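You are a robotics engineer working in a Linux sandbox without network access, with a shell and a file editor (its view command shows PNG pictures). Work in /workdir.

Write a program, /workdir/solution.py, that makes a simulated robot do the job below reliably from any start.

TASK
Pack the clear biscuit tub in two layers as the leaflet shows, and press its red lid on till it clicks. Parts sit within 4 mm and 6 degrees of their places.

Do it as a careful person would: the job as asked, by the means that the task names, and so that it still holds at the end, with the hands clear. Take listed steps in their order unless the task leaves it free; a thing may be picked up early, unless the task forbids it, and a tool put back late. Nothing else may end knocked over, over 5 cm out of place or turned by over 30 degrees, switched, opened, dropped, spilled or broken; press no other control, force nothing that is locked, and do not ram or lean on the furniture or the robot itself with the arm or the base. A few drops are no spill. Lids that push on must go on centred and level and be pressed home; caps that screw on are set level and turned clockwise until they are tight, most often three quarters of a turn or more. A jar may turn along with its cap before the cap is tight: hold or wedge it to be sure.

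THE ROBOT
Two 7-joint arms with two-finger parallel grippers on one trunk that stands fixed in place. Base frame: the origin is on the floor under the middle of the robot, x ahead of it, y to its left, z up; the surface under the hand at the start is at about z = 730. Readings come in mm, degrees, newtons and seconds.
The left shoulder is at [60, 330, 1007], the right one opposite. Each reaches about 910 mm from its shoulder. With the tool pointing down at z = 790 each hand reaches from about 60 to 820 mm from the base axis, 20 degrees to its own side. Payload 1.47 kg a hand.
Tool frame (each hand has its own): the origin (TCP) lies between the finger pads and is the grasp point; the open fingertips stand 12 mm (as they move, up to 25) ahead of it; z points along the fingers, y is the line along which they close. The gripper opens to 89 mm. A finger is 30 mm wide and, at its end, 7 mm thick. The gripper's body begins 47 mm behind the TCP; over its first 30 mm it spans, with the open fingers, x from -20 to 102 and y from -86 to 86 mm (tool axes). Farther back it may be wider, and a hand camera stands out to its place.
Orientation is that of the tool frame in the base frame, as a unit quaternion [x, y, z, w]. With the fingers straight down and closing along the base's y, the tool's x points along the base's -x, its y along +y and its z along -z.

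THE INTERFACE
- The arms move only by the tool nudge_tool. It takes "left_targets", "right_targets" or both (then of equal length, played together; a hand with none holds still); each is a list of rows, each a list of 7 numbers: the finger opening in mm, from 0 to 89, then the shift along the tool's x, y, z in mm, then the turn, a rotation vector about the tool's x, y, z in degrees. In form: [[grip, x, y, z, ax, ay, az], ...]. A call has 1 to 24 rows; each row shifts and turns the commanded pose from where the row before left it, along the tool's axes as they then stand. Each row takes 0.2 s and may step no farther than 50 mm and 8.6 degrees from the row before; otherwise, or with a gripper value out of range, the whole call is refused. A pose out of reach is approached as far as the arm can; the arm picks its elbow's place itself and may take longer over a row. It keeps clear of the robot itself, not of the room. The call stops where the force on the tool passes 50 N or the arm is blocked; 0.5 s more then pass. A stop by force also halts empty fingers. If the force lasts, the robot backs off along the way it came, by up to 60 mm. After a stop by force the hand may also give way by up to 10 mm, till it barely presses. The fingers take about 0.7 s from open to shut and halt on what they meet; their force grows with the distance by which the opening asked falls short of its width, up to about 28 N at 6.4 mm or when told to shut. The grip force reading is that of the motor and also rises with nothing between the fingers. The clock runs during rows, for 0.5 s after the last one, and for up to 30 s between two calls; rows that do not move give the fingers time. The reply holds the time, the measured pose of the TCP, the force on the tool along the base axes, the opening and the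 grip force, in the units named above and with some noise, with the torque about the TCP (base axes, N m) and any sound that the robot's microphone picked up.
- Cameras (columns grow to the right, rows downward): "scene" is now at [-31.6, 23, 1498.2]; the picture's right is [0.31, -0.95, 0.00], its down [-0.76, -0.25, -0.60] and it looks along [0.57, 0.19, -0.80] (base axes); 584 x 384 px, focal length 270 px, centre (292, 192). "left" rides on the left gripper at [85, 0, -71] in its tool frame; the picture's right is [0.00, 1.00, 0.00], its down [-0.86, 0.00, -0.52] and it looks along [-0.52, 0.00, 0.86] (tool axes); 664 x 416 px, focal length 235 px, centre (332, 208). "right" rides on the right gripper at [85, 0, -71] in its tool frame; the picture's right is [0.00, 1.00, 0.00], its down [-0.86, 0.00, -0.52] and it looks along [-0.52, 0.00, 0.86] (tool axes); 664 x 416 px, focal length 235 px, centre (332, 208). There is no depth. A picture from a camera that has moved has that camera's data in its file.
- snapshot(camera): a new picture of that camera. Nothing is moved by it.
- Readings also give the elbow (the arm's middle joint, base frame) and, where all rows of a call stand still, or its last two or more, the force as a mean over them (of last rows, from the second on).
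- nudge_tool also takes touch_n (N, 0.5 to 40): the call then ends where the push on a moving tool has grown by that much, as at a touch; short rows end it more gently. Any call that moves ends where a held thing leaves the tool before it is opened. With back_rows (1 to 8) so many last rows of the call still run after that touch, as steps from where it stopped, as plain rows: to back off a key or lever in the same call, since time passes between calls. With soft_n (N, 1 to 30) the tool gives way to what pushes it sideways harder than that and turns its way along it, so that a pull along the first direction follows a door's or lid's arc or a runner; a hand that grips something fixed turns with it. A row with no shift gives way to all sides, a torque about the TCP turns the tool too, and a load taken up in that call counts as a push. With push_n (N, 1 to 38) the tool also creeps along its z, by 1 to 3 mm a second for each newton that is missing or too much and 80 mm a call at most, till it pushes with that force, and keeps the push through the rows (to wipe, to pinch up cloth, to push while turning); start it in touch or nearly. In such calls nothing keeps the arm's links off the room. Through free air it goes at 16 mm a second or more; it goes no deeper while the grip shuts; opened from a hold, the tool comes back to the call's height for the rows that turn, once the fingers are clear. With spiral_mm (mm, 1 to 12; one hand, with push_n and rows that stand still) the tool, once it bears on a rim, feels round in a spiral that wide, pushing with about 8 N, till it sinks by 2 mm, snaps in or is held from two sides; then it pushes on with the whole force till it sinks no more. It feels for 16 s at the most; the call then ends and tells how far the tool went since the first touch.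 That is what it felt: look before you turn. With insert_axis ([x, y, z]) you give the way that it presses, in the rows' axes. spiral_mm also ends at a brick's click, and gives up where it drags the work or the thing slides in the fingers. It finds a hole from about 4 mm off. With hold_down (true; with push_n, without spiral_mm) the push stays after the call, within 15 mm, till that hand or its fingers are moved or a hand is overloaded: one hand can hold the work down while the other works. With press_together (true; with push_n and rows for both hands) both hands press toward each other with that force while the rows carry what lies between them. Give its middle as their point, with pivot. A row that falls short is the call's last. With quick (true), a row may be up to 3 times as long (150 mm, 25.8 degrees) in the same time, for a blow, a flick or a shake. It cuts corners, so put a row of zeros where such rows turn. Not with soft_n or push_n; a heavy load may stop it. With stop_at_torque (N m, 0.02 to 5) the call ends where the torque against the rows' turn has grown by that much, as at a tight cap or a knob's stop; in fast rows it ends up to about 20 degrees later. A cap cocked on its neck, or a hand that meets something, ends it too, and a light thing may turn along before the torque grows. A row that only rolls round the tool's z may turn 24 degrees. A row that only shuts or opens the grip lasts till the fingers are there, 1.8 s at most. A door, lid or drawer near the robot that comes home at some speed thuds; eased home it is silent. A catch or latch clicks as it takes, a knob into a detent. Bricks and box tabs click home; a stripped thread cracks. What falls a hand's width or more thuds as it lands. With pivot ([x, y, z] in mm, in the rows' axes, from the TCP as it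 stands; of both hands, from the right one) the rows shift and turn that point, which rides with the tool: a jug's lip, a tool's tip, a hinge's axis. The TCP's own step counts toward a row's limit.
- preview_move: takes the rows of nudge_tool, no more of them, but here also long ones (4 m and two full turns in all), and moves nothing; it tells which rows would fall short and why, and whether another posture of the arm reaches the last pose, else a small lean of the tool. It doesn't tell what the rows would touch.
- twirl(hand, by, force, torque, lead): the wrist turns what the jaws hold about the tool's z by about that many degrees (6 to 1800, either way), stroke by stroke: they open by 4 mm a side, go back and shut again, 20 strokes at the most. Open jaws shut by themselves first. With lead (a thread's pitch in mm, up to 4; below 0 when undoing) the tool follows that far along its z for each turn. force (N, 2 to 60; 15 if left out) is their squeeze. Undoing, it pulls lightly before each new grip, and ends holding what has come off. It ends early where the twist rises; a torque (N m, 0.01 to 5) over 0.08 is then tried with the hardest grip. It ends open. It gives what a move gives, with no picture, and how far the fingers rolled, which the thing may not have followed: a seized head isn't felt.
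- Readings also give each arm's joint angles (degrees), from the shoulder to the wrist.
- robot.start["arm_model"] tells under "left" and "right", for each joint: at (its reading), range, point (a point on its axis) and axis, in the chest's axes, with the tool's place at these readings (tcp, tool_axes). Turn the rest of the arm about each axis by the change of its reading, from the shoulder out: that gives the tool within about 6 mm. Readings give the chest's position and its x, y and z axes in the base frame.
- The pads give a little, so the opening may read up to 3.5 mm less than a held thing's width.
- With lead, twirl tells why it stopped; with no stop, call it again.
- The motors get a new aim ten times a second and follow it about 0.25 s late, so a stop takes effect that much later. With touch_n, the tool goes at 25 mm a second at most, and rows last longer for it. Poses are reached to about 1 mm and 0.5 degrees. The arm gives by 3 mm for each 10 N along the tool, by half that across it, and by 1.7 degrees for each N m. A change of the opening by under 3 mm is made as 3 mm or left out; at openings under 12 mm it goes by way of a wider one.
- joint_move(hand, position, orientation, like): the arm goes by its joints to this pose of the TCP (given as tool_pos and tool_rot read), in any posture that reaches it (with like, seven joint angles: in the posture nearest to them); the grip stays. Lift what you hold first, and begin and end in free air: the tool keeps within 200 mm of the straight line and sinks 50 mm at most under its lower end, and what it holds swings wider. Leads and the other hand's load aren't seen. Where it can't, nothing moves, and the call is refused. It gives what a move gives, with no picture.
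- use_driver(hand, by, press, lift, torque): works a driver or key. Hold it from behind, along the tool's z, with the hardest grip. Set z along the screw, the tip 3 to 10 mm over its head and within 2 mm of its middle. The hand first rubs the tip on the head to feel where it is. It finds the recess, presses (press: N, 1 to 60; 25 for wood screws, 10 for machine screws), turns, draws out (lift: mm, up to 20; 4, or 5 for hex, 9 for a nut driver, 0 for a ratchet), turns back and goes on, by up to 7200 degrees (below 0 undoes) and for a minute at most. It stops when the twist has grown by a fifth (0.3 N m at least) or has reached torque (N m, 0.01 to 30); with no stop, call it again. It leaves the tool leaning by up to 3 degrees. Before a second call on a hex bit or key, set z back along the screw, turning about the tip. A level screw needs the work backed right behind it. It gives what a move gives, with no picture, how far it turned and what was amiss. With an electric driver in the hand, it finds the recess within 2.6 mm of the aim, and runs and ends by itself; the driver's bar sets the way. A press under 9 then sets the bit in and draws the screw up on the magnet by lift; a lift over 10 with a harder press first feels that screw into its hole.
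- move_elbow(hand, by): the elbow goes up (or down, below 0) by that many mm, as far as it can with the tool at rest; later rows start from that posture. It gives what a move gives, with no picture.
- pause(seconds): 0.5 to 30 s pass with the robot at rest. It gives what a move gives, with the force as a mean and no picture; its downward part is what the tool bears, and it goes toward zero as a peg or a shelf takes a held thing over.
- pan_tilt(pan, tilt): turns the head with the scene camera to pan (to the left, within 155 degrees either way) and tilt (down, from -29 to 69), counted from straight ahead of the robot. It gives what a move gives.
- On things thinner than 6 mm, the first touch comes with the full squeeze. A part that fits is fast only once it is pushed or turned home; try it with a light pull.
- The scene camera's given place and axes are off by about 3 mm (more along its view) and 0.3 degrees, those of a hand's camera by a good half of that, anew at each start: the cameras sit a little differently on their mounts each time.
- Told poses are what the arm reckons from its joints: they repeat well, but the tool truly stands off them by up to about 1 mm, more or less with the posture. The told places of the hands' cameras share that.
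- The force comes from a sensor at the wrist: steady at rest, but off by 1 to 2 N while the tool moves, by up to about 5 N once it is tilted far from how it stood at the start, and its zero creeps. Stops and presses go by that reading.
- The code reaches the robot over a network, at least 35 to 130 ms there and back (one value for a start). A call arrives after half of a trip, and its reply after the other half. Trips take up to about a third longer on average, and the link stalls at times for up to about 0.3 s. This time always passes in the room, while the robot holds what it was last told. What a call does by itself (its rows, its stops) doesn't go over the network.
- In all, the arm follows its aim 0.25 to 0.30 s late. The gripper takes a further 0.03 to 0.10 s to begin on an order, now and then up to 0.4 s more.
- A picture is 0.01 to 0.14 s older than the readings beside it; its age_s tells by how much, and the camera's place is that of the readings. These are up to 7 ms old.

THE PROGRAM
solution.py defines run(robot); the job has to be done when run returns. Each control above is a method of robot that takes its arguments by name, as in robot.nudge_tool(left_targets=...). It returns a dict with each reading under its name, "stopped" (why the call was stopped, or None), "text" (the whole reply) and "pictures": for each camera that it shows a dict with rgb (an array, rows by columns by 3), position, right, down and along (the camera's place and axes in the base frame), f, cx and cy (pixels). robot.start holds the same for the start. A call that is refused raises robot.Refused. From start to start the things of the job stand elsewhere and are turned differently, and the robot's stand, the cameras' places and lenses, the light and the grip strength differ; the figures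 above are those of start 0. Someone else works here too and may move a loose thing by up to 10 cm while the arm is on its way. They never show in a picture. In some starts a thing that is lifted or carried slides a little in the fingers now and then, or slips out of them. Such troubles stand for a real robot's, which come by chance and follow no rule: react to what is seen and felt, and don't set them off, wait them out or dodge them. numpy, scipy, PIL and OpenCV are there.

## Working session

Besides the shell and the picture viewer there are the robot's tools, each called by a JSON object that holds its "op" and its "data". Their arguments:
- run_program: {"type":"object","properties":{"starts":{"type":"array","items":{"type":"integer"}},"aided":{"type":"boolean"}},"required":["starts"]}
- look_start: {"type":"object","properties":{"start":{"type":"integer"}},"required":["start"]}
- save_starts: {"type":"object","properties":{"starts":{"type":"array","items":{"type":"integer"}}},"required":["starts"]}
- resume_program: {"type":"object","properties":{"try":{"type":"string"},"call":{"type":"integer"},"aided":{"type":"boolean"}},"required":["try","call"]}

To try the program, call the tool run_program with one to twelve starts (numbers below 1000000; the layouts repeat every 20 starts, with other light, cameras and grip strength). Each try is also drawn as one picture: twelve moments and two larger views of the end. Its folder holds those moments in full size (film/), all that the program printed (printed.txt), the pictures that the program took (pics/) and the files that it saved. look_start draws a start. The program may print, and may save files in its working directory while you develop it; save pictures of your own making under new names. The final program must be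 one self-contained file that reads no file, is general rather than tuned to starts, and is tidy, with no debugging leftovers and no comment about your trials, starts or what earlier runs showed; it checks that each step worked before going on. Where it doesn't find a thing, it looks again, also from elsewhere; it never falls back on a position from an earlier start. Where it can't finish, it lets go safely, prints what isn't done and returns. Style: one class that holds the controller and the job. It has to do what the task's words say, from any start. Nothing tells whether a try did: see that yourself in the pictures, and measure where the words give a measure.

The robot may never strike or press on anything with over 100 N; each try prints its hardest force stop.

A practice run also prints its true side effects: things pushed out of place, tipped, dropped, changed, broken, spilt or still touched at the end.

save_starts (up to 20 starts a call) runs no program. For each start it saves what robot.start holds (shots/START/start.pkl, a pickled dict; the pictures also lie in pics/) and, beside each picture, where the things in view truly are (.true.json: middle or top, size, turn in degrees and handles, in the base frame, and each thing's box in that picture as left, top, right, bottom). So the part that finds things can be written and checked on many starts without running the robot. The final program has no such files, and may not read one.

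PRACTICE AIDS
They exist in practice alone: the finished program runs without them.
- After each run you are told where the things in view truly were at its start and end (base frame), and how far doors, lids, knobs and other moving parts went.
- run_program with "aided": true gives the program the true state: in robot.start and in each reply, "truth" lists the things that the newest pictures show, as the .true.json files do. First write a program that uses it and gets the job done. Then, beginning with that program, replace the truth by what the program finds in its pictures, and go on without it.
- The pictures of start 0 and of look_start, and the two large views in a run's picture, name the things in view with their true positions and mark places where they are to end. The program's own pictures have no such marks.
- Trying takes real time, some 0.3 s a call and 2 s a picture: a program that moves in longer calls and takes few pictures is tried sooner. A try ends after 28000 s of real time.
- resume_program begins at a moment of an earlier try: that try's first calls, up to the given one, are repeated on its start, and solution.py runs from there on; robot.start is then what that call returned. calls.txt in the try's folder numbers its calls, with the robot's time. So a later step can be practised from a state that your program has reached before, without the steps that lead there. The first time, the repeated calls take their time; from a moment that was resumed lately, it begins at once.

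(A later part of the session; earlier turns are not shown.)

```bash
cd /workdir && sed -n 1,330p src/d_job.py
```

```text
# ---------------------------------------------------------------- the job

OPEN = 89.0
POSTURE = [-72, 38, 102, 111, -34, 86, -140]          # elbow forward and half out: no joint comes near its end
FIELD = (620, 30), (300, 560)                         # the middle and half size of the table area that is searched
PATIENCE = 9                                          # extra attempts in one step of the leaflet


class Trouble(Exception):
    """A step didn't work."""


class Packer:
    """Drives the arms, keeps track of the parts and packs them one by one."""

    def __init__(self, robot):
        self.robot = robot
        self.reading = dict(robot.start)
        self.grip = {hand: OPEN for hand in SIDE}
        self.table, self.mount = {}, {}               # per camera: the table's colour and the camera's place
        self.hand = 'left'                            # the hand that is at work
        self.held = None                              # the part in that hand, posed in the tool frame
        self.loose = []                               # the parts that aren't packed yet
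        self.bumps = []                               # where the fingers have met something unforeseen
        self.spot = {}                                # per kind: a place on the table that one of them has left
        self.base = None                              # the pose of the tub
        self.filled = {kind: set() for kind in ORDER}
        self.wall = np.inf                            # the leaflet stands behind this x
        self.clicked = False

    # ------------------------------------------------------------ moving

    def call(self, name, **arguments):
        try:
            reply = getattr(self.robot, name)(**arguments)
        except self.robot.Refused as refusal:
            raise Trouble(f'{name} was refused: {refusal}') from refusal
        self.reading.update(reply)
        self.clicked |= any(sound in str(reply.get('heard')) for sound in ('snap', 'click'))
        return reply

    def tool(self):
        T = pose(*self.reading[f'{self.hand}_tool_pos'])
        T[:3, :3] = Rotation.from_quat(self.reading[f'{self.hand}_tool_rot']).as_matrix()
        return T

    def opening(self):
        return self.reading[f'{self.hand}_opening']

    def load(self):
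        return np.r_[self.reading[f'{self.hand}_force'], self.reading[f'{self.hand}_moment']]

    def rows(self, path, still=0):
        steps = [between(A, B) for A, B in zip([self.tool(), *path], path)] + [np.zeros(6)] * still
        return [[float(self.grip[self.hand]), *map(float, step)] for step in steps]

    def play(self, path, still=2, **guard):
        """Follows a path of poses, then rests. Returns why it was stopped, or None."""
        rows, stopped = self.rows(path, still), None
        while rows and not stopped:
            stopped = self.call('nudge_tool', **{f'{self.hand}_targets': rows[:24]}, **guard)['stopped']
            rows = rows[24:]
        if self.held and self.opening() < self.held.grasp.width - 2.2:
            kind, self.held = self.held.kind, None
            raise Trouble(f'the {NAMES[kind]} slipped out of the fingers')
        return stopped

        self.grip[self.hand] = opening
        self.play([], still=3)

    def cloud(self):
        """Points on the hand and on what it holds, in the tool frame."""
        pieces = part_pieces(self.held.kind, self.held.pose) if self.held else []
        return np.concatenate([gripper_cloud(round(self.opening())), gripper_cloud(round(self.grip[self.hand])), *pieces])

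    def ceiling(self):
        """The height above which the hands can travel freely."""
        return max([SAFE] + [piece[:, 2].max() + 14 for part in self.obstacles() for piece in part_pieces(*part)])

    def above(self, T):
        return hover(T, self.cloud(), self.ceiling())

    def way_to(self, goal):
        """The path to a pose in free air: straight up first, then across, keeping off the parts and the leaflet."""
        cloud, start = self.cloud(), self.tool()
        ceiling = self.ceiling() + (SAG if self.held and self.held.kind in SEAT else 0)
        way = [start, max(start, hover(start, cloud, ceiling), key=lambda T: T[2, 3])]
        for T in leg(self.hand, way[1], goal)[:-1]:
            points = apply(T, cloud)
            way.append(shifted(T, x=min(clearance(points, [], self.wall) - 8, 0), z=max(ceiling - points[:, 2].min(), 0)))
        return [T for A, B in zip(way, way[1:] + [goal]) for T in leg(self.hand, A, B, 45)]

    def travel(self, goal):
        """Goes to a pose in free air. An arm that doesn't get there tries again, at last from its working posture."""
        for attempt in range(3):
            if attempt == 2:
                self.unfold()
            stopped = self.play(self.way_to(goal))
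            if np.linalg.norm(between(self.tool(), goal)) < (4 if stopped else 10):
                return
        raise Trouble(f"the {self.hand} arm doesn't get through: {stopped or 'it falls short'}")

    def align(self, goal, within=0.7):
        """Goes straight to a pose close by, and trims the arm's error away."""
        for _ in range(4):
            shift, turn = (goal - self.tool())[:3, 3], between(self.tool(), goal)[3:]
            if np.linalg.norm(shift * (1, 1, 0.3)) < within and np.linalg.norm(turn) < 0.8 * within:
                return
            self.play(leg(self.hand, self.tool(), goal, 15))
        if np.linalg.norm(between(self.tool(), goal)) > 3:
            raise Trouble(f"the {self.hand} arm can't get where it should")

    def lower(self, goal, beyond=0.0, touch=2.5, up=UP):
        """Feels its way down to a pose, and by so much beyond it. Returns how far above the pose the tool ended."""
        height = (self.tool() - goal)[:3, 3] @ up
        heights = np.r_[np.arange(height - 5, 6, -5), np.arange(min(height - 1.5, 6), -beyond, -1.5), -beyond]
        self.play([shifted(goal, *(z * up)) for z in heights], touch_n=touch)
        return (self.tool() - goal)[:3, 3] @ up

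    def rise(self, by):
        self.play(leg(self.hand, self.tool(), shifted(self.tool(), z=by), 12))

    def lift(self):
        """Takes the hand straight up, clear of everything, unless it is there already."""
        goal = self.above(self.tool())
        if goal[2, 3] > self.tool()[2, 3] + 3:
            self.travel(goal)

    def unfold(self):
        """Brings the arm into its working posture, high above its side of the table."""
        goal = hand_pose((490, 30 + 230 * SIDE[self.hand], 1000), 0, -6)
        self.play(self.way_to(goal))
        try:
            self.call('joint_move', hand=self.hand, position=goal[:3, 3].tolist(), like=POSTURE,
                      orientation=Rotation.from_matrix(goal[:3, :3]).as_quat().tolist())
        except Trouble as trouble:
            print(f'The {self.hand} arm keeps its posture: {trouble}')

    def park(self):
        self.travel(hand_pose((380, 520 * SIDE[self.hand], 1000), 60 * SIDE[self.hand]))

    def use(self, hand):
        if hand != self.hand:
            self.park()
            self.hand = hand

    def can_reach(self, poses):
        path = [T for A, B in zip([self.tool(), *poses], poses) for T in leg(self.hand, A, B)[::-8][::-1]]
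        return 'fall short' not in self.robot.preview_move(**{f'{self.hand}_targets': self.rows(path)})['text']

    # ------------------------------------------------------------ looking

    def snap(self):
        return self.call('snapshot', camera=self.hand)['pictures'][self.hand]

    def view(self, picture):
        T = self.tool()
        view = make_view(picture, T @ self.mount[self.hand], self.table[self.hand])
        view.tool = T
        return hide(view, [apply(T, piece) for piece in gripper_pieces(self.opening())])

    def look(self):
        return self.view(self.snap())

    def look_at(self, x, y, height):
        """Looks down on a point of the table from this height above it, with an empty hand."""
        options = []
        for hand, back, pitch in product(SIDE, (0, 30, 60, 90, 130, 180, 240), (0, 10, 20)):
            T = hand_pose((x - back, y, TABLE + height))
            yaw = SIDE[hand] * max(SIDE[hand] * arm_line(hand, T) + 10, 0)
            T = hand_pose(T[:3, 3], yaw, pitch)
            cramp = max(15 - clearance(apply(T, gripper_cloud(OPEN)[::6]), [], self.wall), 0)
            options.append((strain(hand, T) + back / 40 + pitch / 30 + 2 * (hand != self.hand) + cramp, hand, T))
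        _, hand, T = min(options, key=lambda option: option[0])
        self.use(hand)
        self.lift()
        self.grip[hand] = OPEN
        self.travel(max(T, self.above(T), key=lambda at: at[2, 3]))
        return self.look()

    def past_held(self, view):
        return hide(view, part_pieces(self.held.kind, view.tool @ self.held.pose), 5) if self.held else view

    def vantage(self, T, kind):
        """The pose near T from which the camera sees the tub or a layer well, past the hand and what it holds."""
        cloud, seat, best = self.cloud(), self.seat(kind), (np.inf, T)
        blank = Record(camera=self.mount[self.hand], f=235.0, centre=np.array([332, 208]), tool=np.eye(4),
                       seen=np.pad(np.ones((400, 648), np.uint8), 8))
        blank = self.past_held(hide(blank, gripper_pieces(self.opening())))
        shifts = product(range(-90, 91, 15), range(-90, 91, 15), (0, 25, 50))
        for x, y, z in sorted(shifts, key=np.linalg.norm):
            at = shifted(T, x, y, z)
            points, normals = contour(SHAPES[kind], seat, (at @ blank.camera)[:3, 3])
            local = apply(np.linalg.inv(at) @ seat, points)
            nearness = 150 / np.linalg.norm(local - blank.camera[:3, 3], axis=1)
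            weights = sample(blank.seen, project(blank, local)) * nearness ** 2
            sides = np.maximum(np.c_[normals[:, :2], -normals[:, :2]], 0).T ** 2 @ weights
            axes = sides[:2] + sides[2:]
            cost = np.sum(10 / (axes + 0.1)) - 0.2 * np.tanh(sides / 8).sum() + np.hypot(x, y) / 600
            cost += strain(self.hand, at) / 20
            if cost < best[0] and clearance(apply(at, cloud), [], self.wall) > 6:
                best = cost, at
                if kind != 'tub' and axes.min() > 12:
                    break
        return best[1]

    def calibrate(self):
        """Learns the table's colour and the camera's true place from where the hand is. Returns its view."""
        pictures = [self.robot.start['pictures'][self.hand]]
        for shift in (40, -80, 40, 0):
            pictures.append(self.snap())
            self.table[self.hand] = table_colour(pictures[-1]['rgb'])
            self.mount[self.hand] = find_mount(pictures, self.opening(), self.table[self.hand])
            if self.mount[self.hand] is not None:
                return self.view(pictures[-1])
            self.travel(shifted(self.tool(), y=shift))
        raise Trouble(f"the {self.hand} camera can't make out its own fingers")

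    # ------------------------------------------------------------ what is where

    def seat(self, kind):
        """The pose of the tub, or of a plate that sits in it."""
        return self.base @ pose(z=SEAT.get(kind, 0))

    def places(self, kind):
        """The poses in which the parts of a kind belong."""
        return [self.seat(UNDER[kind]) @ slot for slot in SLOTS[kind]] if kind in SLOTS else [self.seat(kind)]

    def open_slots(self, kind):
        return [slot for slot in range(len(SLOTS.get(kind, [0]))) if slot not in self.filled[kind]]

    def spare(self, kind):
        return [part for part in self.loose if part.kind == kind]

    def missing(self, kind):
        return len(self.open_slots(kind)) - len(self.spare(kind))

    def obstacles(self, but=None):
        parts = [(part.kind, part.pose) for part in self.loose if part is not but] + [('bump', T) for T in self.bumps]
        if self.base is None:
            return parts
        return parts + [('tub', self.base)] + [(kind, self.places(kind)[slot]) for kind in ORDER for slot in self.filled[kind]]

    def in_tub(self, T):
        return self.base is not None and covers('tub', self.base, T)

    def set_base(self, T):
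        before = -90 if self.base is None else yaw_of(self.base)
        self.base = pose(T[0, 3], T[1, 3], TABLE, before + wrap(yaw_of(T) - before, 180))

    def note_level(self, views, kind, centre, span):
        """Notes the parts of a kind that these views show upright and level outside the tub, or corrects their poses."""
        results = locate(views, kind, TABLE + (SHEET if kind in SLOTS else 0), centre, span)
        others = [part for part in self.obstacles() if part[0] != kind and part[0] in NAMES]
        for T in (result.pose for result in results if not any(covers(*other, result.pose) for other in others)):
            if kind in SLOTS and not (T[0, 3] < self.wall + 25 and browning(views, kind, T)[0]):
                continue
            known = [part for part in self.spare(kind) if np.linalg.norm((part.pose - T)[:2, 3]) < 14]
            if known:
                known[0].pose = T
            elif self.missing(kind) > 0:
                self.loose.append(Part(kind, T))

    def survey(self):
        """Looks over the table with both hands and notes where the parts are."""
        views = []
        for self.hand in ('right', 'left'):
            self.unfold()
            views.append(self.calibrate())
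        self.hand = 'right'
        self.park()
        self.hand = 'left'
        for kind in SEAT:
            self.note_level(views, kind, *FIELD)
        farthest = max((part.pose[0, 3] for part in self.loose), default=FIELD[0][0]) + 110
        guesses = [T[:2, 3] for T in candidates(views, 'tub', TABLE, *FIELD) if T[0, 3] < farthest]
        for x, y in guesses + [(farthest - 140, y) for y in (60, 220, -100)]:
            self.wall = min(x + 55, farthest - 55)
            if self.find_base('tub', self.look_at(x - 30, y, 170), (x, y)):
                break
        else:
            raise Trouble("the tub wasn't found")
        for kind in SLOTS:
            self.note_level(views, kind, *FIELD)

    def find_base(self, kind, view, centre):
        """Finds the tub by its uppermost layer, or by its rim, and makes sure of it in a second view."""
        for first in locate([view], kind, TABLE + SEAT.get(kind, 0), centre, (170, 190), 0.5)[:2]:
            closer = self.look_at(first.pose[0, 3] - 15, first.pose[1, 3] + 25, 150)
            second = measure(closer, kind, first.pose)
            if second.share > 0.45 and np.linalg.norm(between(first.pose, second.pose)) < 4:
                known = self.base is not None
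                self.set_base(fit([view, closer], SHAPES[kind], second.pose, (2, 2, 0, 0, 0, 1)).pose)
                self.wall = max(self.wall * known, rear('tub', self.base) + 8)
                return True
        return False

    def see(self, view, kind):
        """Whether the view shows the tub, or this layer in it, where it should be. If so, the tub's pose is corrected."""
        view = self.past_held(view)
        result = measure(view, kind, self.seat(kind), 4, 2)
        if not convincing(result, 0.4):
            # Close before the leaflet only the tub's near rim shows, which is too little to correct its pose.
            return kind == 'tub' and result.share > 0.5
        if kind == 'ribs':
            sticks = [part_pieces(*part)[0] for part in self.obstacles() if part[0] == 'stick']
            view = hide(view, sticks + part_pieces(kind, result.pose)[1:], 4)
            result = fit([view], FRAMES, result.pose, (1, 1, 0, 0, 0, 0.5))
        self.set_base(result.pose)
        return True

    def shows(self, view, kind, slot):
        """Whether the view shows a part sitting in this place."""
        place = self.places(kind)[slot]
        if kind == 'biscuit':
            return any(np.linalg.norm(between(place, clove.pose)) < 4 for clove in cloves(view, place, (7, 7)))
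        if kind == 'stick':
            result = measure(view, kind, place, 4, 3)
            error = between(place, result.pose)
            return convincing(result, 0.4) and np.linalg.norm(error[:2]) < 3.5 and abs(error[5]) < 5
        return self.see(view, kind)

    def inspect(self, kind):
        """Looks into the tub: where it stands now, and which of the parts of a kind that were set in are there."""
        believed, self.filled[kind] = self.filled[kind], set()
        layer = kind if kind in SEAT and believed else UNDER[kind]
        for x, y, height in ((0, 0, 120), (-20, 30, 150), (-20, -30, 150), (0, 0, 200)):
```

```bash
cd /workdir && sed -n 331,660p src/d_job.py
```

```text
            view = self.look_at(self.base[0, 3] + x, self.base[1, 3] + y, height)
            if self.see(view, layer):
                self.filled[kind] |= {slot for slot in believed if self.shows(view, kind, slot)}
                if self.filled[kind] == believed:
                    return
            else:
                self.find_base(layer, view, self.base[:2, 3])

    def note_fallen(self, views, kind, centre):
        """Notes a part that has fallen near the centre, however it lies."""
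        alike = [part for part in self.obstacles() if part[0] == kind or part[0] == 'stick' and kind == 'biscuit']
        T = locate_fallen(views, kind, centre, [piece for part in alike for piece in part_pieces(*part)])
        if T is not None and kind in SLOTS:
            upright, side = browning(views, kind, T)
            T = max(T @ turns_of(kind), key=lambda turned: turned[:2, 1] @ side)
            self.loose.append(Part(kind, T, tumbled=True, upset=not upright))
        elif T is not None:
            self.loose.append(Part(kind, T))

    def search(self, kind, near):
        """Looks for lost parts from three sides: round a point, then round the tub, then farther off."""
        known, views = list(self.loose), []
        centres = [near] + [self.base[:2, 3] + step for step in ((0, 0), (-150, 0), (-80, -240), (-80, 240))]
        for centre, (k, (x, y, height)) in product(centres, enumerate(((0, 0, 170), (-30, 90, 200), (-30, -90, 200)))):
            if self.missing(kind) <= 0:
                break
            views = views[:k] + [self.look_at(centre[0] + x, centre[1] + y, height)]
            if kind in SLOTS:
                self.note_level(views[-1:], kind, centre, (190, 190))
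            if len(views) == 3 and self.missing(kind) > 0:
                self.note_fallen(views, kind, centre)
        for part in self.loose:
            part.strayed |= part not in known

    # ------------------------------------------------------------ handling

    def choose_plan(self, part, target):
        """A way to bring a part to the target that the arm can follow, with that arm at work, or None."""
        hands = {hand: float(hand != self.hand) for hand in SIDE}
        while hands:
            plans = plan_transfers(part, target, self.obstacles(part), self.wall, hands)
            if not plans:
                break
            self.use(plans[0].hand)
            for plan in plans:
                take, put = part.pose @ plan.take @ plan.grasp.pose, target @ plan.put @ plan.grasp.pose
                way = [self.above(take), take, shifted(take, z=80), shifted(put, z=SAFE + 10 - target[2, 3]), put]
                if plan.hand == self.hand and self.can_reach(way):
                    return plan
            self.unfold()
            del hands[self.hand]
        return None

    def sight(self, views, kind, T):
        """The pose of a part that should be at T, from the views taken on the way down to it, the last one first."""
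        turn = 0 if kind == 'biscuit' else 3
        if len(views) == 1:
            result = measure(views[0], kind, T)
            there, T = convincing(result, 0.45), result.pose
        else:
            there = convincing(measure(views[0], kind, T, 2, 1), 0.35)
            lean = 2 * (tilt_of(T) > 0.1)
            T = fit(views, SHAPES[kind], T, (3, 3, 4, lean, lean, turn)).pose
            floor = TABLE + SHEET * (kind in SLOTS and table_share(views[1], kind, T) < 0.5)
            if abs(floor - T[2, 3]) < 3.5 and tilt_of(T) < 1.5:
                T = fit(views, SHAPES[kind], pose(*T[:2, 3], floor, yaw_of(T)), (3, 3, 0, 0, 0, turn)).pose
        if not there:
            raise Trouble(f"the {NAMES[kind]} isn't where it was")
        return T

    def take(self, part, plan):
        """Grips a part; it is looked at twice on the way down."""
        kind, grasp, T = part.kind, plan.grasp, part.pose
        aim, up = plan.take @ grasp.pose, T[:3, 2]
        self.lift()
        self.grip[self.hand] = grasp.wide
        self.travel(self.above(T @ aim))
        self.loose.remove(part)
        if kind not in self.spot or not part.strayed:
            self.spot[kind] = T
        if not part.tumbled:
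            views = [self.look()]
            T = self.sight(views, kind, T)
            self.align(shifted(T @ aim, *(24 * up)), 2)
            T = self.sight([self.look()] + views, kind, T)
        self.align(shifted(T @ aim, *(22 * up)))
        if self.lower(T @ aim, up=up) > 4:
            self.bumps += [pose(*apply(self.tool(), (0, side * (grasp.wide / 2 + 3), tip_lead(grasp.wide)))) for side in (1, -1)]
            raise Trouble(f'the fingers met something on the way to the {NAMES[kind]}')
        self.set_grip(grasp.ask)
        if abs(self.opening() - grasp.width) > 2.2:
            self.set_grip(grasp.wide)
            raise Trouble(f"the {NAMES[kind]} isn't well between the fingers")
        # The pads centre and square the part; in their own plane it stays as far off as the arm was.
        error = between(T @ aim, self.tool()) * (1, 0, 1, 0, 1, 0)
        self.held = Record(kind=kind, grasp=grasp, pose=np.linalg.inv(grasp.pose @ twist(error)))

    def see_held(self, view):
        """Corrects the held part's pose. Of a biscuit or stick the camera can only tell a clear slide."""
        result = measure_held(view, self.held.kind, self.held.pose)
        seen = np.linalg.inv(view.tool) @ result.pose
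        if result.share > 0.6 and (self.held.kind in SEAT or np.linalg.norm((seen - self.held.pose)[:3, 3]) > 2.5):
            self.held.pose = seen

    def holding_at(self, T):
        """The pose of the tool that brings the held part to T."""
        return T @ np.linalg.inv(self.held.pose)

    def aim(self, place):
        """Brings the held part over the tub, and sees how it is held and where the tub stands."""
        layer = UNDER[self.held.kind] if self.held.kind in SLOTS else 'tub'
        start = self.vantage(self.above(self.holding_at(self.base @ place)), layer)
        for T in (start, shifted(start, -15, 10, 20)):
            self.travel(T)
            view = self.look()
            self.see_held(view)
            if self.see(view, layer):
                return
        raise Trouble("the tub isn't where it was")

    def contact(self):
        """Presses lightly on what the held part has met. Returns where that is, in the frame of the tub."""
        self.rise(3)
        idle = self.load()
        self.play([shifted(self.tool(), z=z) for z in (-2.5, -4.5, -6)], still=3)
        load = self.load() - idle
        lever = np.array([-load[4], load[3], 0]) * 1000 / max(load[2], 1.0)
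        return apply(np.linalg.inv(self.base), self.tool()[:3, 3] + lever)[:2]

    def seat_plate(self, place):
        """Lowers the held plate past the tub's rim; where it catches, it is moved over. Tells whether it got down."""
        kind, offset = self.held.kind, np.zeros(2)
        entry = RIM - SEAT[kind]
        for _ in range(5):
            self.align(shifted(self.holding_at(self.base @ place), *offset, entry + 5), 1.5)
            self.see_held(self.look())
            goal = shifted(self.holding_at(self.base @ place), *offset)
            self.align(shifted(goal, z=entry + 3), 0.45)
            height = self.lower(goal, beyond=5)
            if height < 3 or abs(height - entry) > 5:
                break
            offset += (self.tool() - goal)[:2, 3]
            side = self.contact() / SHAPES['tub'].half
            side = np.sign(side) * (abs(side) >= 0.6 * abs(side).max())
            offset += self.base[:2, :2] @ side / max(np.linalg.norm(side), 1) * (1.2 if kind == 'lid' else -1.2)
            self.rise(7)
        return height < 3

    def seat_biscuit(self, place):
        """Lowers the held biscuit till it, or a fingertip, touches down. Tells whether that is in its well."""
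        return self.lower(self.holding_at(self.base @ place), beyond=6) < 7

    def seat_stick(self, place):
        """Lowers the held stick, and feels to either side if it stops on a rib. Tells whether it got into its frame."""
        goal = self.holding_at(self.base @ place)

        def feel(offset):
            at = shifted(goal, *(offset * self.base[:3, 0]))
            self.align(shifted(at, z=10), 0.45)
            return self.lower(at, beyond=6)

        if self.lower(shifted(goal, z=10)) > 2:
            return False
        heights = {}
        for offset in (0, 1.8, -1.8, 3.6, -3.6):
            heights[offset] = feel(offset)
            if heights[offset] < 1.6:
                return True
        # It may hang lower in the fingers than is known; then the frame is where it sinks farther than on the ribs.
        lowest = min(heights.values())
        inside = [offset for offset, height in heights.items() if height < lowest + 1.2]
        return max(heights.values()) > lowest + 2.2 and feel(np.mean(inside)) < lowest + 1.2

    def release(self):
        grasp, self.held = self.held.grasp, None
        self.set_grip(grasp.loose)
        self.lift()

    def set_down(self, goal):
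        """Lowers the held part outside the tub till it touches, with the tool at about this pose, and lets go."""
        self.travel(self.above(goal))
        self.lower(goal, beyond=10)
        self.release()

    def put(self, plan, slot):
        """Sets the held part down in its place, and looks whether it sits there."""
        kind = self.held.kind
        place = np.linalg.inv(self.base) @ self.places(kind)[slot] @ plan.put
        seat = {'biscuit': self.seat_biscuit, 'stick': self.seat_stick}.get(kind, self.seat_plate)
        for _ in range(2):
            self.aim(place)
            self.align(self.above(self.holding_at(self.base @ place)), 0.7 if kind == 'biscuit' else 2)
            if seat(place):
                break
        else:
            raise Trouble(f'the {NAMES[kind]} catches above its place')
        self.filled[kind].add(slot)
        self.release()
        view = self.look()
        if kind in SLOTS:
            self.see(view, UNDER[kind])
        if not self.shows(view, kind, slot):
            raise Trouble(f"the {NAMES[kind]} isn't seen in its place")

    def put_back(self):
        """Sets the held part down on the free spot that one of its kind has left."""
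        kind, spot = self.held.kind, self.spot[self.held.kind]
        goals = np.array([self.holding_at(spot @ turn) for turn in turns_of(kind)])
        costs = posture_costs(self.hand, goals, 80)
        _, index = best_pose(goals, costs, self.held.grasp.loose, self.obstacles(), max(self.wall, rear(kind, spot) + 8))
        self.set_down(goals[np.argmin(costs) if index is None else index])
        self.loose.append(Part(kind, spot))

    def roll_over(self, part):
        """Takes an upset part with the hand leaning one way, and sets it down again with the hand leaning the other."""
        grasp, angle = ROLLS[part.kind]
        middle = pose(z=SHAPES[part.kind].profile[-1, 1] / 2)
        roll = middle @ pose(yaw=90 * SIDE[self.hand]) @ twist((0, 0, 0, angle, 0, 0)) @ np.linalg.inv(middle)
        self.take(part, Record(grasp=grasp, take=np.eye(4)))
        self.set_down(self.holding_at(part.pose @ roll))
        self.unfold()

    def retrieve(self, part):
        """Brings a tumbled part to the place that the well insert has left, and rolls it over there if it is upset.

        Tells whether an arm could get at it.
        """
        kind, spot = part.kind, self.spot['wells']
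        hand = 'left' if spot[1, 3] > 0 else 'right'
        yaw = arm_line(hand, spot) + 10 * SIDE[hand] + 90          # its top then faces that arm
        target = pose(*spot[:2, 3], TABLE, yaw)
        plan = self.choose_plan(part, target)
        if not plan:
            return False
        self.take(part, plan)
        self.set_down(self.holding_at(target @ plan.put))
        self.search(kind, spot[:2, 3])
        for found in self.spare(kind):
            if found.upset and covers('wells', spot, found.pose):
                found.pose = pose(*found.pose[:2, 3], TABLE, yaw)
                self.use(hand)
                self.roll_over(found)
                self.search(kind, spot[:2, 3])
        return True

    def transfer(self, kind):
        """Packs one part of a kind. One that no arm can bring all the way is first brought back to a free spot."""
        if not self.spare(kind):
            self.search(kind, self.spot.get(kind, self.base)[:2, 3])
        if any(part.tumbled and self.retrieve(part) for part in self.spare(kind)):
            return
        ready = [part for part in self.spare(kind) if not part.tumbled]
        for slot in self.open_slots(kind):
            target = self.places(kind)[slot]
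            for part in sorted(ready, key=lambda part: np.linalg.norm((part.pose - target)[:2, 3])):
                plan = self.choose_plan(part, target)
                if plan:
                    self.take(part, plan)
                    return self.put(plan, slot)
        for part in ready:
            plan = part.strayed and self.choose_plan(part, self.spot[kind])
            if plan:
                self.take(part, plan)
                return self.put_back()
        self.bumps = []
        raise Trouble(f'no arm can bring a {NAMES[kind]} to its place' if self.spare(kind) else f'a {NAMES[kind]} is lost')

    def recover(self, kind):
        """Frees the hand, then finds out anew where the tub and the parts of a kind are."""
        near = self.tool()[:2, 3]
        if self.held:
            self.put_back()
        self.inspect(kind)
        self.search(kind, near)

    def pack(self, kind):
        """Packs all parts of a kind, and makes sure of it before they are covered."""
        troubled = False
        for _ in range(len(self.open_slots(kind)) + PATIENCE):
            try:
                if troubled:
                    self.recover(kind)
                troubled = False
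                if self.open_slots(kind):
                    self.transfer(kind)
                if kind in SLOTS and not self.open_slots(kind):
                    self.inspect(kind)
                if not self.open_slots(kind):
                    return
            except Trouble as trouble:
                print(f'Trouble: {trouble}.')
                troubled = True
        raise Trouble(f'the {NAMES[kind]} could not be packed')

    def press_lid(self):
        """Presses on the middle of the lid's handle with shut fingers, harder each time, till it has clicked."""
        self.set_grip(0)
        tips = apply(self.tool(), gripper_cloud(0))
        tip = tips[tips[:, 2] < tips[:, 2].min() + 1].mean(axis=0)
        goal = shifted(self.tool(), *(apply(self.seat('lid'), (0, 0, 35)) - tip))
        for force in (9, 16, 24):
            self.align(shifted(goal, z=8))
            self.lower(goal, beyond=force + 6, touch=force)
            self.rise(12)
            if self.clicked:
                return
        raise Trouble("the lid didn't click")

    def do_job(self):
        try:
            self.survey()
            for kind in ORDER:
                self.pack(kind)
            self.press_lid()
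            print('The tub is packed and its lid has clicked.')
        except Trouble as trouble:
            undone = [NAMES[kind] for kind in ORDER if self.open_slots(kind)]
            print(f'Not done: {trouble}. Not in place: {", ".join(undone) or "nothing"}. The lid is not pressed home.')
        try:
            if self.held:
                self.put_back()
            self.park()
        except Trouble as trouble:
            print(f'The hand is not clear: {trouble}.')


def run(robot):
    Packer(robot).do_job()
```

```bash
cd /workdir && cat dev/hooks.py && cat dev/lg.sh && ls runs | tail -30
```

```text
# ================= development hooks (not part of the final program)
import pickle as _pk, traceback as _tb, time as _time
_KIND={'biscuit tub':'tub','well insert':'wells','ribbed insert':'ribs','tub lid':'lid','pineapple biscuit':'biscuit','cheese stick':'stick'}
_G=Record(log=open('dev.log','w'),views=[],calls=0,packer=None,truth=[],depth=0)
np.set_printoptions(precision=1,suppress=True,linewidth=200)
def hand_angles(T):
    return Rotation.from_matrix(T[:3, :3] * (-1, 1, -1)).as_euler('ZYX', degrees=True) * (1, -1, 1)
def _say(*a):
    print('%d'%_G.calls,*a,file=_G.log,flush=True)
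def _tp(t):
    k=_KIND[t['name']]
    return pose(*t['centre'][:2],t['foot_top_z'][0],t['yaw']+(90 if k=='stick' else 0))
def _err(kind,T):
    c=[t for t in _G.truth if _KIND.get(t['name'])==kind]
    if not c: return ''
    t=min(c,key=lambda t:np.linalg.norm((_tp(t)-T)[:3,3])); X=_tp(t)
    return 'ERR %s %s tilt %s'%((T-X)[:3,3],'' if kind=='biscuit' else '%.1f'%wrap(yaw_of(T)-yaw_of(X),180),t['tilt'])
def _f(T): return '%s y%.1f t%.1f'%(T[:3,3],yaw_of(T),tilt_of(T))
_call=Packer.call
def _call2(self,name,**k):
    _G.packer=self
    if name=='nudge_tool' and _G.drop and self.held and _G.fresh and _G.drop[0]==self.held.kind:
        _G.fresh=False; _G.skip-=1
        if _G.skip<0:
            rows=k[self.hand+'_targets']; i=int(_G.rng.uniform(*_FRAC)*(len(rows)-3)); _G.drop.pop(0); _G.skip=_G.rng.integers(0,{'biscuit':6,'stick':4}.get((_G.drop or [0])[0],1))
            for row in rows[i:i+2]: row[0]=self.held.grasp.width+8
            k[self.hand+'_targets']=rows[:i+2]+[[rows[-1][0],0,0,0,0,0,0]]*4; _say('DROP',self.held.kind,i,len(rows))
    if not self.held: _G.fresh=True
    if len(_G.views)>_LIMIT: raise RuntimeError('limit')
    r=_call(self,name,**k); _G.calls+=1; h=self.hand
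    if 'truth' in r: _G.truth=r['truth']
    if name=='snapshot':
        p=r['pictures'][k['camera']]; import inspect
        _G.views.append(dict(call=_G.calls,hand=h,camera=k['camera'],pic={**p,'rgb':cv2.imencode('.png',p['rgb'])[1]},tool=self.tool(),opening=self.opening(),truth=r.get('truth'),
            where=[f.function for f in inspect.stack()[1:7] if not f.function.startswith(('_','<'))],
            state=_pk.dumps({**{n:getattr(self,n) for n in ('table','mount','held','base','filled','wall')},'loose':[Record(**vars(p)) for p in self.loose]})))
        _say('  snap',len(_G.views)-1,h[0],self.tool()[:3,3],hand_angles(self.tool()))
    elif r.get('stopped') or r.get('heard'):
        _say('  !',name,self.tool()[:3,3],'F',r.get(h+'_force'),'M',r.get(h+'_moment'),'open',self.opening(),(r.get('stopped') or '')[:110],r.get('heard') or '')
    return r
Packer.call=_call2
_fit=fit
def fit(views,shape,T,spread):
    r=_fit(views,shape,T,spread); kind=[k for k,v in SHAPES.items() if v is shape]
    if not _G.depth: _say('    fit',kind[0] if kind else 'other',len(views),_f(r.pose),'sh %.2f/%.2f vis %.2f dbt %.2f'%(r.share,r.both,r.visible,r.doubt[:2].max()),_err(kind[0],r.pose) if kind else '')
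    return r
_locate=locate
def locate(views,kind,*a,**k):
    _G.depth+=1; R=_locate(views,kind,*a,**k); _G.depth-=1
    _say('  locate',kind,len(R),[(*r.pose[:3,3].round().astype(int).tolist(),round(float(r.share),2)) for r in R])
    return R
def _wrap(name,show):
    if not hasattr(Packer,name): return
    f=getattr(Packer,name)
    def g(self,*a,**k):
        r=f(self,*a,**k); _say(name,show(self,r,*a,**k)); return r
    setattr(Packer,name,g)
_wrap('lower',lambda s,r,goal,*a,**k:'h %.1f xy %s F %s M %s'%(r,(s.tool()-goal)[:2,3],s.reading[s.hand+'_force'],s.reading[s.hand+'_moment']))
_wrap('align',lambda s,r,goal,*a,**k:between(s.tool(),goal))
_wrap('set_grip',lambda s,r,o:'%.1f -> %s %s'%(o,s.opening(),s.reading[s.hand+'_gripper_force']))
_wrap('contact',lambda s,r:'%s F %s'%(r,s.reading[s.hand+'_force']))
_wrap('see_held',lambda s,r,v:between(np.linalg.inv(s.held.grasp.pose),s.held.pose@np.linalg.inv(s.held.turn)) if hasattr(s.held,'turn') else s.held.pose[:3,3])
_wrap('can_reach',lambda s,r,p:r)
_wrap('choose_plan',lambda s,r,part,target:'NO PLAN' if r is None else '== %s %s %s w%.0f take %s put %s cost %.1f q %s'%(part.kind,part.pose[:3,3],r.hand,r.grasp.width,hand_angles(part.pose@r.take@r.grasp.pose),hand_angles(target@r.put@r.grasp.pose),r.cost,np.array(s.reading[s.hand+'_joint angles']).round().astype(int)))
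_wrap('unfold',lambda s,r:np.array(s.reading[s.hand+'_joint angles']))
_wrap('shows',lambda s,r,v,k,i:(k,i,bool(r)))
_wrap('inspect',lambda s,r,k:(k,s.filled[k],[(p.pose[:3,3]) for p in s.spare(k)]))
_wrap('search',lambda s,r,k,n:(k,s.missing(k),[(p.pose[:3,3]) for p in s.spare(k)]))
_lf=locate_fallen
def locate_fallen(views,kind,*a):
    _G.depth+=1; r=_lf(views,kind,*a); _G.depth-=1
    _say('  fallen',kind,*((None,) if r is None else (_f(r),_err(kind,r)))); return r
_br=browning
def browning(views,kind,T):
    r=_br(views,kind,T)
    if not r[0] or len(views)==3: _say('  browning',kind,T[:3,3],r[0],'%.0f'%np.degrees(np.arctan2(r[1][1],r[1][0])))
    return r
_wrap('set_down',lambda s,r,g:'%s q %s'%(hand_angles(g),np.array(s.reading[s.hand+'_joint angles']).round().astype(int)))
_tr=Packer.travel
def _tr2(self,goal):
    _tr(self,goal); e=between(self.tool(),goal)
    if np.linalg.norm(e)>3: _say('  travel off',e)
Packer.travel=_tr2
_wrap('put_back',lambda s,r:'')
def _ti(self,*a):
    Exception.__init__(self,*a); _say('TROUBLE',*a); print('T',_G.calls,end=' ')
Trouble.__init__=_ti
_run=run
class _Proxy:
    def __init__(s,r): s._r=r
    def __getattr__(s,n): return getattr(s._r,n)
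    def preview_move(s,**k):
        r=s._r.preview_move(**k); _G.calls+=1
        if 'fall short' in r['text']: _say('  preview',len(list(k.values())[0]),r['text'][:260])
        return r
def run(robot):
    t0=_time.time(); _G.rng=np.random.default_rng(int(abs(robot.start['left_tool_pos'][0]*10+robot.start['right_tool_pos'][1]*1000))+_SEED)
    _G.drop=list(_DROPS[_G.rng.integers(len(_DROPS))]); _G.skip=_G.rng.integers(0,{'biscuit':6,'stick':4}.get((_G.drop or [0])[0],1)); _G.fresh=True
    try: _run(_Proxy(robot))
    except Exception: print(_tb.format_exc()[-500:] if len(_G.views)<=_LIMIT else 'limit'); _say(_tb.format_exc())
    _pk.dump(_G.views,open('views.pkl','wb'))
    print('calls',_G.calls,'pics',len(_G.views),'real %.0f'%(_time.time()-t0),'robot',_G.packer.reading['time'],'click',_G.packer.clicked)
#!/bin/bash
# lg.sh run from to [filter]
awk -v a=${2:-0} -v b=${3:-9999} '$1>=a && $1<=b' /workdir/runs/$1/dev.log | grep -v can_reach | grep -E "${4:-.}" | sed 's/  */ /g; s/\[ /[/g; s/ \]/]/g; s/stopped in row/row/; s/the force on the tool changed by as much as was asked.*/touch/; s/nudge_tool //' | cut -c1-190
026_start233
026_start245
027_start110
027_start111
027_start301
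027_start302
027_start304
027_start306
027_start307
027_start309
027_start310
027_start313
027_start316
027_start319
028_start1
028_start11
028_start19
028_start2
028_start3
028_start5
028_start6
028_start9
029_start1
029_start11
029_start12
029_start13
029_start15
029_start18
029_start2
029_start8
```

```bash
cd /workdir && dev/lg.sh 029_start8 195 245; echo ------; dev/lg.sh 029_start15 8 50
```

```text
195 align [-0.7 0.2 0.5 0.1 0.1 -0.1]
196 snap 46 l [418.3 -186.2 788.5] [-0.1 0.1 0.1]
196 fit biscuit 1 [418.7 -186.1 733.8] y0.0 t0.0 sh 0.89/0.84 vis 1.00 dbt 0.46 ERR [0.7 0.9 -0.2] tilt 0
196 fit biscuit 2 [419.3 -186. 733.2] y0.0 t0.0 sh 0.93/0.90 vis 1.00 dbt 0.46 ERR [1.3 1. -0.8] tilt 0
196 fit biscuit 2 [418.7 -186.1 734.] y0.0 t0.0 sh 0.93/0.90 vis 1.00 dbt 0.15 ERR [0.7 0.9 -0.] tilt 0
197 align [-0.1 0. 0.1 0.1 0.1 -0.1]
198 lower h -0.8 xy [0.3 -0.] F [0.0, -0.1, -0.3] M [0.02, -0.01, 0.0]
199 set_grip 25.0 -> 28.8 10.3
201 snap 47 l [580.8 161.1 837.] [-0.7 -0.3 0.3]
201 fit biscuit 1 [580.1 161.3 807.3] y-0.7 t0.3 sh 0.41/0.39 vis 0.67 dbt 0.59 ERR [0.1 1.3 0.3] tilt 1
201 see_held [0.5 0. 29.6]
201 fit wells 1 [609.1 161.1 734.] y-90.6 t0.0 sh 0.74/0.65 vis 0.74 dbt 0.20 ERR [0.1 1.1 -0.] -0.6 tilt 0
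202 align [-0.1 0.2 0.3 -0.2 0.1 -0.1]
203 ! [581.8 161.5 766.5] F [0.3, -0.1, 0.3] M [0.01, 0.04, 0.0] open 28.8 row 20 (left hand): touch
203 lower h -0.1 xy [-0. 0.1] F [0.3, -0.1, 0.3] M [0.01, 0.04, 0.0]
204 set_grip 33.5 -> 33.6 0.2
206 snap 48 l [581.2 161.3 830.6] [-0.3 -0.3 0.1]
206 fit wells 1 [608.9 161.1 734.] y-90.4 t0.0 sh 0.71/0.63 vis 0.83 dbt 0.18 ERR [-0.1 1.1 -0.] -0.4 tilt 0
206 shows ('biscuit', 5, True)
208 snap 49 l [608.6 160.9 849.8] [-0.1 -0.1 -0.]
208 fit wells 1 [608.9 161.1 733.9] y-90.3 t0.0 sh 0.81/0.78 vis 1.00 dbt 0.19 ERR [-0.1 1.1 -0.1] -0.3 tilt 0
208 shows ('biscuit', 0, True)
208 shows ('biscuit', 1, True)
208 shows ('biscuit', 2, True)
208 shows ('biscuit', 3, True)
208 shows ('biscuit', 4, True)
208 shows ('biscuit', 5, True)
208 inspect ('biscuit', {0, 1, 2, 3, 4, 5}, [])
209 choose_plan == ribs [602.8 438.5 730.] left w8 take [165.7 -0. -0.] put [-0.3 -0. 0.] cost 0.6 q [-36 55 72 97 -55 72 -131]
212 snap 50 l [601.9 439. 830.8] [165.7 -0.1 -0.]
212 fit ribs 1 [602.2 438.7 729.9] y75.5 t0.0 sh 1.00/1.00 vis 0.91 dbt 0.12 ERR [-0.8 1.7 -0.1] -0.5 tilt 0
213 align [-0.5 0.3 0. -0. -0.1 0.2]
214 snap 51 l [602.8 438.8 787.7] [165.7 -0.1 -0.]
214 fit ribs 1 [602.3 438.7 729.8] y75.6 t0.0 sh 1.00/1.00 vis 0.85 dbt 0.11 ERR [-0.7 1.7 -0.2] -0.4 tilt 0
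214 fit ribs 2 [602.1 438.7 729.5] y75.6 t0.0 sh 1.00/1.00 vis 0.88 dbt 0.07 ERR [-0.9 1.7 -0.5] -0.4 tilt 0
214 fit ribs 2 [602.3 438.7 730.] y75.6 t0.0 sh 1.00/1.00 vis 0.88 dbt 0.10 ERR [-0.7 1.7 -0.] -0.4 tilt 0
215 align [0.4 -0.2 0. -0. -0.1 -0.3]
216 lower h -0.4 xy [0.7 0.] F [-0.1, -0.7, 0.1] M [0.1, -0.02, 0.0]
217 set_grip 0.0 -> 8.1 27.8
218 ! [604.6 422.3 858.5] F [0.5, -0.8, -0.2] M [0.11, 0.07, 0.01] open 0.0 row 5 (left hand): the held thing left the tool; the commanded pose is now the measured one 
218 TROUBLE the ribbed insert slipped out of the fingers
221 snap 52 l [609.4 161.4 849.7] [0.2 0.2 0.1]
221 fit wells 1 [609.1 160.9 733.9] y-90.3 t0.0 sh 0.81/0.78 vis 1.00 dbt 0.15 ERR [0.1 0.9 -0.1] -0.3 tilt 0
221 inspect ('ribs', set(), [])
223 snap 53 l [605.4 422.7 899.3] [19.5 -0.2 0.]
225 snap 54 l [574.8 512. 929.5] [29.5 0.1 -0.]
227 snap 55 l [574.1 332.5 930.6] [10.4 0. 0.1]
227 fallen ribs [598. 436.2 729.8] y77.2 t0.3 ERR [-1. 1.2 -0.2] 0.2 tilt 0
227 search ('ribs', 0, [array([598. , 436.2, 729.8])])
228 choose_plan == ribs [598. 436.2 729.8] left w8 take [167.2 -0.2 -0.3] put [-0.3 -0. 0.] cost 0.6 q [-68 44 86 107 -46 75 -138]
231 snap 56 l [598.8 435.8 831.6] [166.8 0.1 0.]
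231 fit ribs 1 [598. 436. 729.8] y76.9 t0.3 sh 1.00/1.00 vis 0.91 dbt 0.12 ERR [-1. 1. -0.2] -0.1 tilt 0
232 align [-0.1 -0.5 -0.6 -0. -0.2 -0.1]
233 snap 57 l [597.7 435.2 787.] [166.8 -0.4 -0.3]
233 fit ribs 1 [598.3 435.7 729.7] y76.8 t0.3 sh 0.94/0.87 vis 0.86 dbt 0.11 ERR [-0.7 0.7 -0.3] -0.2 tilt 0
233 fit ribs 2 [598.1 436.2 729.3] y77.0 t0.2 sh 1.00/1.00 vis 0.88 dbt 0.17 ERR [-0.9 1.2 -0.7] 0.0 tilt 0
233 fit ribs 2 [598.3 436.1 730.] y77.0 t0.0 sh 0.97/0.95 vis 0.88 dbt 0.11 ERR [-0.7 1.1 -0.] -0.0 tilt 0
234 align [0.1 0.2 0.3 -0.1 0. 0.3]
235 lower h -0.1 xy [-0.1 0.4] F [0.3, -0.1, -0.3] M [0.01, 0.03, 0.0]
236 set_grip 0.0 -> 8.1 27.9
239 snap 58 l [639.7 161.6 839.8] [-0.1 0.3 0.]
239 fit ribs 1 [639.6 161.6 800.8] y-90.3 t0.8 sh 0.79/0.62 vis 0.84 dbt 0.22 ERR [-0.4 0.6 -0.2] -0.3 tilt 0
239 see_held [0.3 -0. 39.]
239 fit tub 1 [608. 162.2 730.] y-90.7 t0.0 sh 0.68/0.51 vis 0.62 dbt 0.22 ERR [-0. 2.2 -0.] 0.3 tilt 0
240 align [0.1 0.8 0.5 0.1 -0.4 -0.]
241 align [-0.2 0.1 0.3 -0.2 0.1 -0.]
242 snap 59 l [608.4 162.1 836.3] [-0.6 -0.3 -0.2]
242 fit ribs 1 [607.8 161.8 797.3] y-90.6 t0.2 sh 0.86/0.79 vis 0.84 dbt 0.24 ERR [-0.2 0.8 0.3] 0.4 tilt 0
242 see_held [0.3 -0.1 39.]
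------
9 snap 2 l [540.8 64.2 900.2] [-0.2 0.1 -0.1]
9 locate tub 2 [(575, 64, 730, 0.91), (573, 88, 730, 0.56)]
11 snap 3 l [559.7 88.1 880.] [0.1 -0.5 0.3]
11 fit tub 1 [574.5 63.9 729.9] y93.5 t0.0 sh 0.86/0.79 vis 0.96 dbt 0.14 ERR [-0.5 0.9 -0.1] -0.5 tilt 0
11 fit tub 2 [574.6 63.8 729.9] y93.5 t0.0 sh 0.88/0.83 vis 0.98 dbt 0.10 ERR [-0.4 0.8 -0.1] -0.5 tilt 0
11 locate biscuit 6 [(473, -138, 734, 1.0), (470, -197, 734, 1.0), (467, -256, 734, 1.0), (408, -253, 734, 1.0), (414, -135, 734, 1.0), (411, -194, 734, 1.0)]
11 locate stick 4 [(449, 92, 734, 0.9), (444, 0, 734, 0.87), (446, 47, 734, 0.81), (442, -47, 734, 0.76)]
12 choose_plan == wells [442.4 259.5 730.] left w10 take [79.9 -0. 0.] put [93.5 -0. 0.] cost 0.6 q [-29 46 71 100 -46 70 -125]
14 snap 4 l [442.8 259.7 829.8] [79.7 0. -0.3]
14 fit wells 1 [443. 260. 729.9] y80.0 t0.0 sh 0.96/0.95 vis 0.82 dbt 0.09 ERR [0. 0. -0.1] -0.0 tilt 0
15 align [-0.2 -0.2 -0.1 -0.2 0. 0.1]
16 snap 5 l [442.8 259.9 788.7] [80. 0. -0.2]
16 fit wells 1 [442.9 260.1 729.9] y79.8 t0.0 sh 0.96/0.94 vis 0.82 dbt 0.07 ERR [-0.1 0.1 -0.1] -0.2 tilt 0
16 fit wells 2 [443. 260.1 729.7] y79.9 t0.0 sh 0.96/0.94 vis 0.82 dbt 0.06 ERR [-0. 0.1 -0.3] -0.1 tilt 0
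16 fit wells 2 [443. 260.1 730.] y79.9 t0.0 sh 0.96/0.94 vis 0.82 dbt 0.06 ERR [-0. 0.1 -0.] -0.1 tilt 0
16 align [-0.2 -0.2 1.8 -0.2 0. 0.1]
17 lower h 0.5 xy [0.9 0.] F [-0.3, 0.0, 0.5] M [-0.01, -0.05, 0.0]
18 set_grip 0.0 -> 9.9 28.0
19 ! [468.7 219.2 859.4] F [-0.5, 0.0, 0.1] M [-0.01, -0.08, 0.0] open 0.0 row 5 (left hand): the held thing left the tool; the commanded pose is now the measured one 
19 TROUBLE the well insert slipped out of the fingers
21 snap 6 l [574.5 63.3 849.3] [0.1 0.1 0.2]
21 fit tub 1 [574.6 63.7 730.] y-86.4 t0.0 sh 0.83/0.79 vis 0.86 dbt 0.13 ERR [-0.4 0.7 -0.] -0.4 tilt 0
21 inspect ('wells', set(), [])
23 snap 7 l [469. 220.4 900.3] [-0. -0.1 -0.2]
25 snap 8 l [438.8 308.5 930.3] [6.7 -0.1 0.]
27 snap 9 l [439.3 129.6 929.3] [0.2 0.2 -0.2]
27 fallen wells [437.8 258.6 729.4] y80.4 t0.4 ERR [-0.2 -0.4 -0.6] 0.4 tilt 0
27 search ('wells', 0, [array([437.8, 258.6, 729.4])])
28 choose_plan == wells [437.8 258.6 729.4] left w10 take [80.4 -0.1 0.4] put [93.6 -0. 0.] cost 0.6 q [-68 29 104 128 -31 63 -128]
30 snap 10 l [438.1 259.3 831.6] [80.3 0. 0.7]
30 fit wells 1 [437.8 259.2 729.4] y80.4 t0.4 sh 0.95/0.93 vis 0.82 dbt 0.09 ERR [-0.2 0.2 -0.6] 0.4 tilt 0
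31 align [-0.6 -0.3 0.7 0. 0.3 -0.1]
32 snap 11 l [437.8 258.7 789.] [80.3 0.2 0.4]
32 fit wells 1 [437.6 259. 729.5] y80.4 t0.4 sh 0.96/0.94 vis 0.82 dbt 0.08 ERR [-0.4 -0. -0.5] 0.4 tilt 0
32 fit wells 2 [437.8 259. 729.7] y80.4 t0.9 sh 0.95/0.93 vis 0.81 dbt 0.26 ERR [-0.2 0. -0.3] 0.4 tilt 0
32 fit wells 2 [437.5 259. 730.] y80.4 t0.0 sh 0.96/0.94 vis 0.82 dbt 0.06 ERR [-0.5 0. -0.] 0.4 tilt 0
33 align [0.6 0.2 0.1 -0.4 -0.2 -0.1]
34 lower h -0.7 xy [0.5 -0.] F [-0.6, 0.0, 0.3] M [0.0, -0.09, 0.0]
35 set_grip 0.0 -> 9.9 27.5
37 snap 12 l [559.1 79. 840.1] [93.8 0.1 -0.2]
37 fit wells 1 [559.3 78.7 805.8] y93.7 t0.4 sh 0.91/0.88 vis 0.82 dbt 0.41 ERR [0.3 0.7 -0.2] -0.3 tilt 0
37 see_held [0.4 -0.1 34.3]
37 fit tub 1 [574.8 63.5 730.] y-86.2 t0.0 sh 0.75/0.59 vis 0.61 dbt 0.12 ERR [-0.2 0.5 0.] -0.2 tilt 0
38 align [0.2 0.2 0.3 0.3 -0.3 -0.2]
39 align [-0.2 -0.5 -0. -0.2 0.3 -0.1]
40 snap 13 l [574.3 63.4 831.3] [93.8 0.6 -0.2]
40 fit wells 1 [574.3 63.4 797.1] y93.7 t0.5 sh 0.96/0.94 vis 0.82 dbt 0.38 ERR [0.3 0.4 0.1] -0.3 tilt 0
40 see_held [0.4 0.1 34.2]
42 align [-0. -0.4 -0.5 0. 0.1 -0.1]
43 ! [575.3 63.3 767.9] F [0.2, -0.5, 0.6] M [0.1, 0.0, 0.0] open 9.9 row 18 (left hand): touch
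43 lower h -0.3 xy [0.2 -0.4] F [0.2, -0.5, 0.6] M [0.1, 0.0, 0.0]
44 set_grip 15.0 -> 15.1 0.0
46 snap 14 l [575. 63.5 831.3] [93.8 0.1 0.2]
46 fit wells 1 [575.3 63.2 733.9] y-86.3 t0.0 sh 0.93/0.89 vis 0.84 dbt 0.11 ERR [0.3 0.2 -0.1] -0.3 tilt 0
46 shows ('wells', 0, True)
47 choose_plan == biscuit [472.8 -137.9 733.9] left w28 take [-0. 10. 5.] put [33.7 10. 5.] cost 8.6 q [-11 40 47 98 -34 58 -38]
49 snap 15 l [469.3 -140.4 833.7] [-0.1 10. 5.3]
49 fit biscuit 1 [475.3 -138.2 734.1] y0.0 t0.0 sh 1.00/1.00 vis 1.00 dbt 0.46 ERR [0.3 -0.2 0.1] tilt 0
50 align [0.1 -0.4 0. -0. -0. 0.]
```

```bash
cd /workdir && grep -n "TROUBLE\|DROP" runs/029_start13/dev.log runs/029_start2/dev.log; cat runs/029_start15/printed.txt; sed -n 14,26p runs/029_start15/calls.txt | cut -c1-300
```

```text
runs/029_start13/dev.log:77:50 TROUBLE the pineapple biscuit isn't where it was
runs/029_start13/dev.log:166:103 DROP biscuit 7 11
runs/029_start13/dev.log:167:104 TROUBLE the pineapple biscuit slipped out of the fingers
runs/029_start13/dev.log:300:195 DROP stick 4 9
runs/029_start13/dev.log:301:196 TROUBLE the cheese stick slipped out of the fingers
runs/029_start13/dev.log:369:253 TROUBLE the cheese stick catches above its place
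runs/029_start2/dev.log:80:54 DROP biscuit 4 10
runs/029_start2/dev.log:81:55 TROUBLE the pineapple biscuit slipped out of the fingers
runs/029_start2/dev.log:98:64 TROUBLE the pineapple biscuit isn't where it was
runs/029_start2/dev.log:355:223 DROP stick 4 8
runs/029_start2/dev.log:356:224 TROUBLE the cheese stick slipped out of the fingers
runs/029_start2/dev.log:396:252 TROUBLE the cheese stick slipped out of the fingers
T 19 Trouble: the well insert slipped out of the fingers.
T 55 Trouble: the pineapple biscuit slipped out of the fingers.
T 236 Trouble: the cheese stick slipped out of the fingers.
The tub is packed and its lid has clicked.
calls 284 pics 75 real 325 robot 433.7 click True
14 24.9 s snapshot
15 26.6 s nudge_tool
16 26.8 s snapshot
17 29.5 s nudge_tool
18 31.3 s nudge_tool
19 33.0 s nudge_tool
20 37.3 s nudge_tool
21 37.4 s snapshot
22 39.7 s nudge_tool
23 39.8 s snapshot
24 41.7 s nudge_tool
25 41.8 s snapshot
26 44.1 s nudge_tool
```

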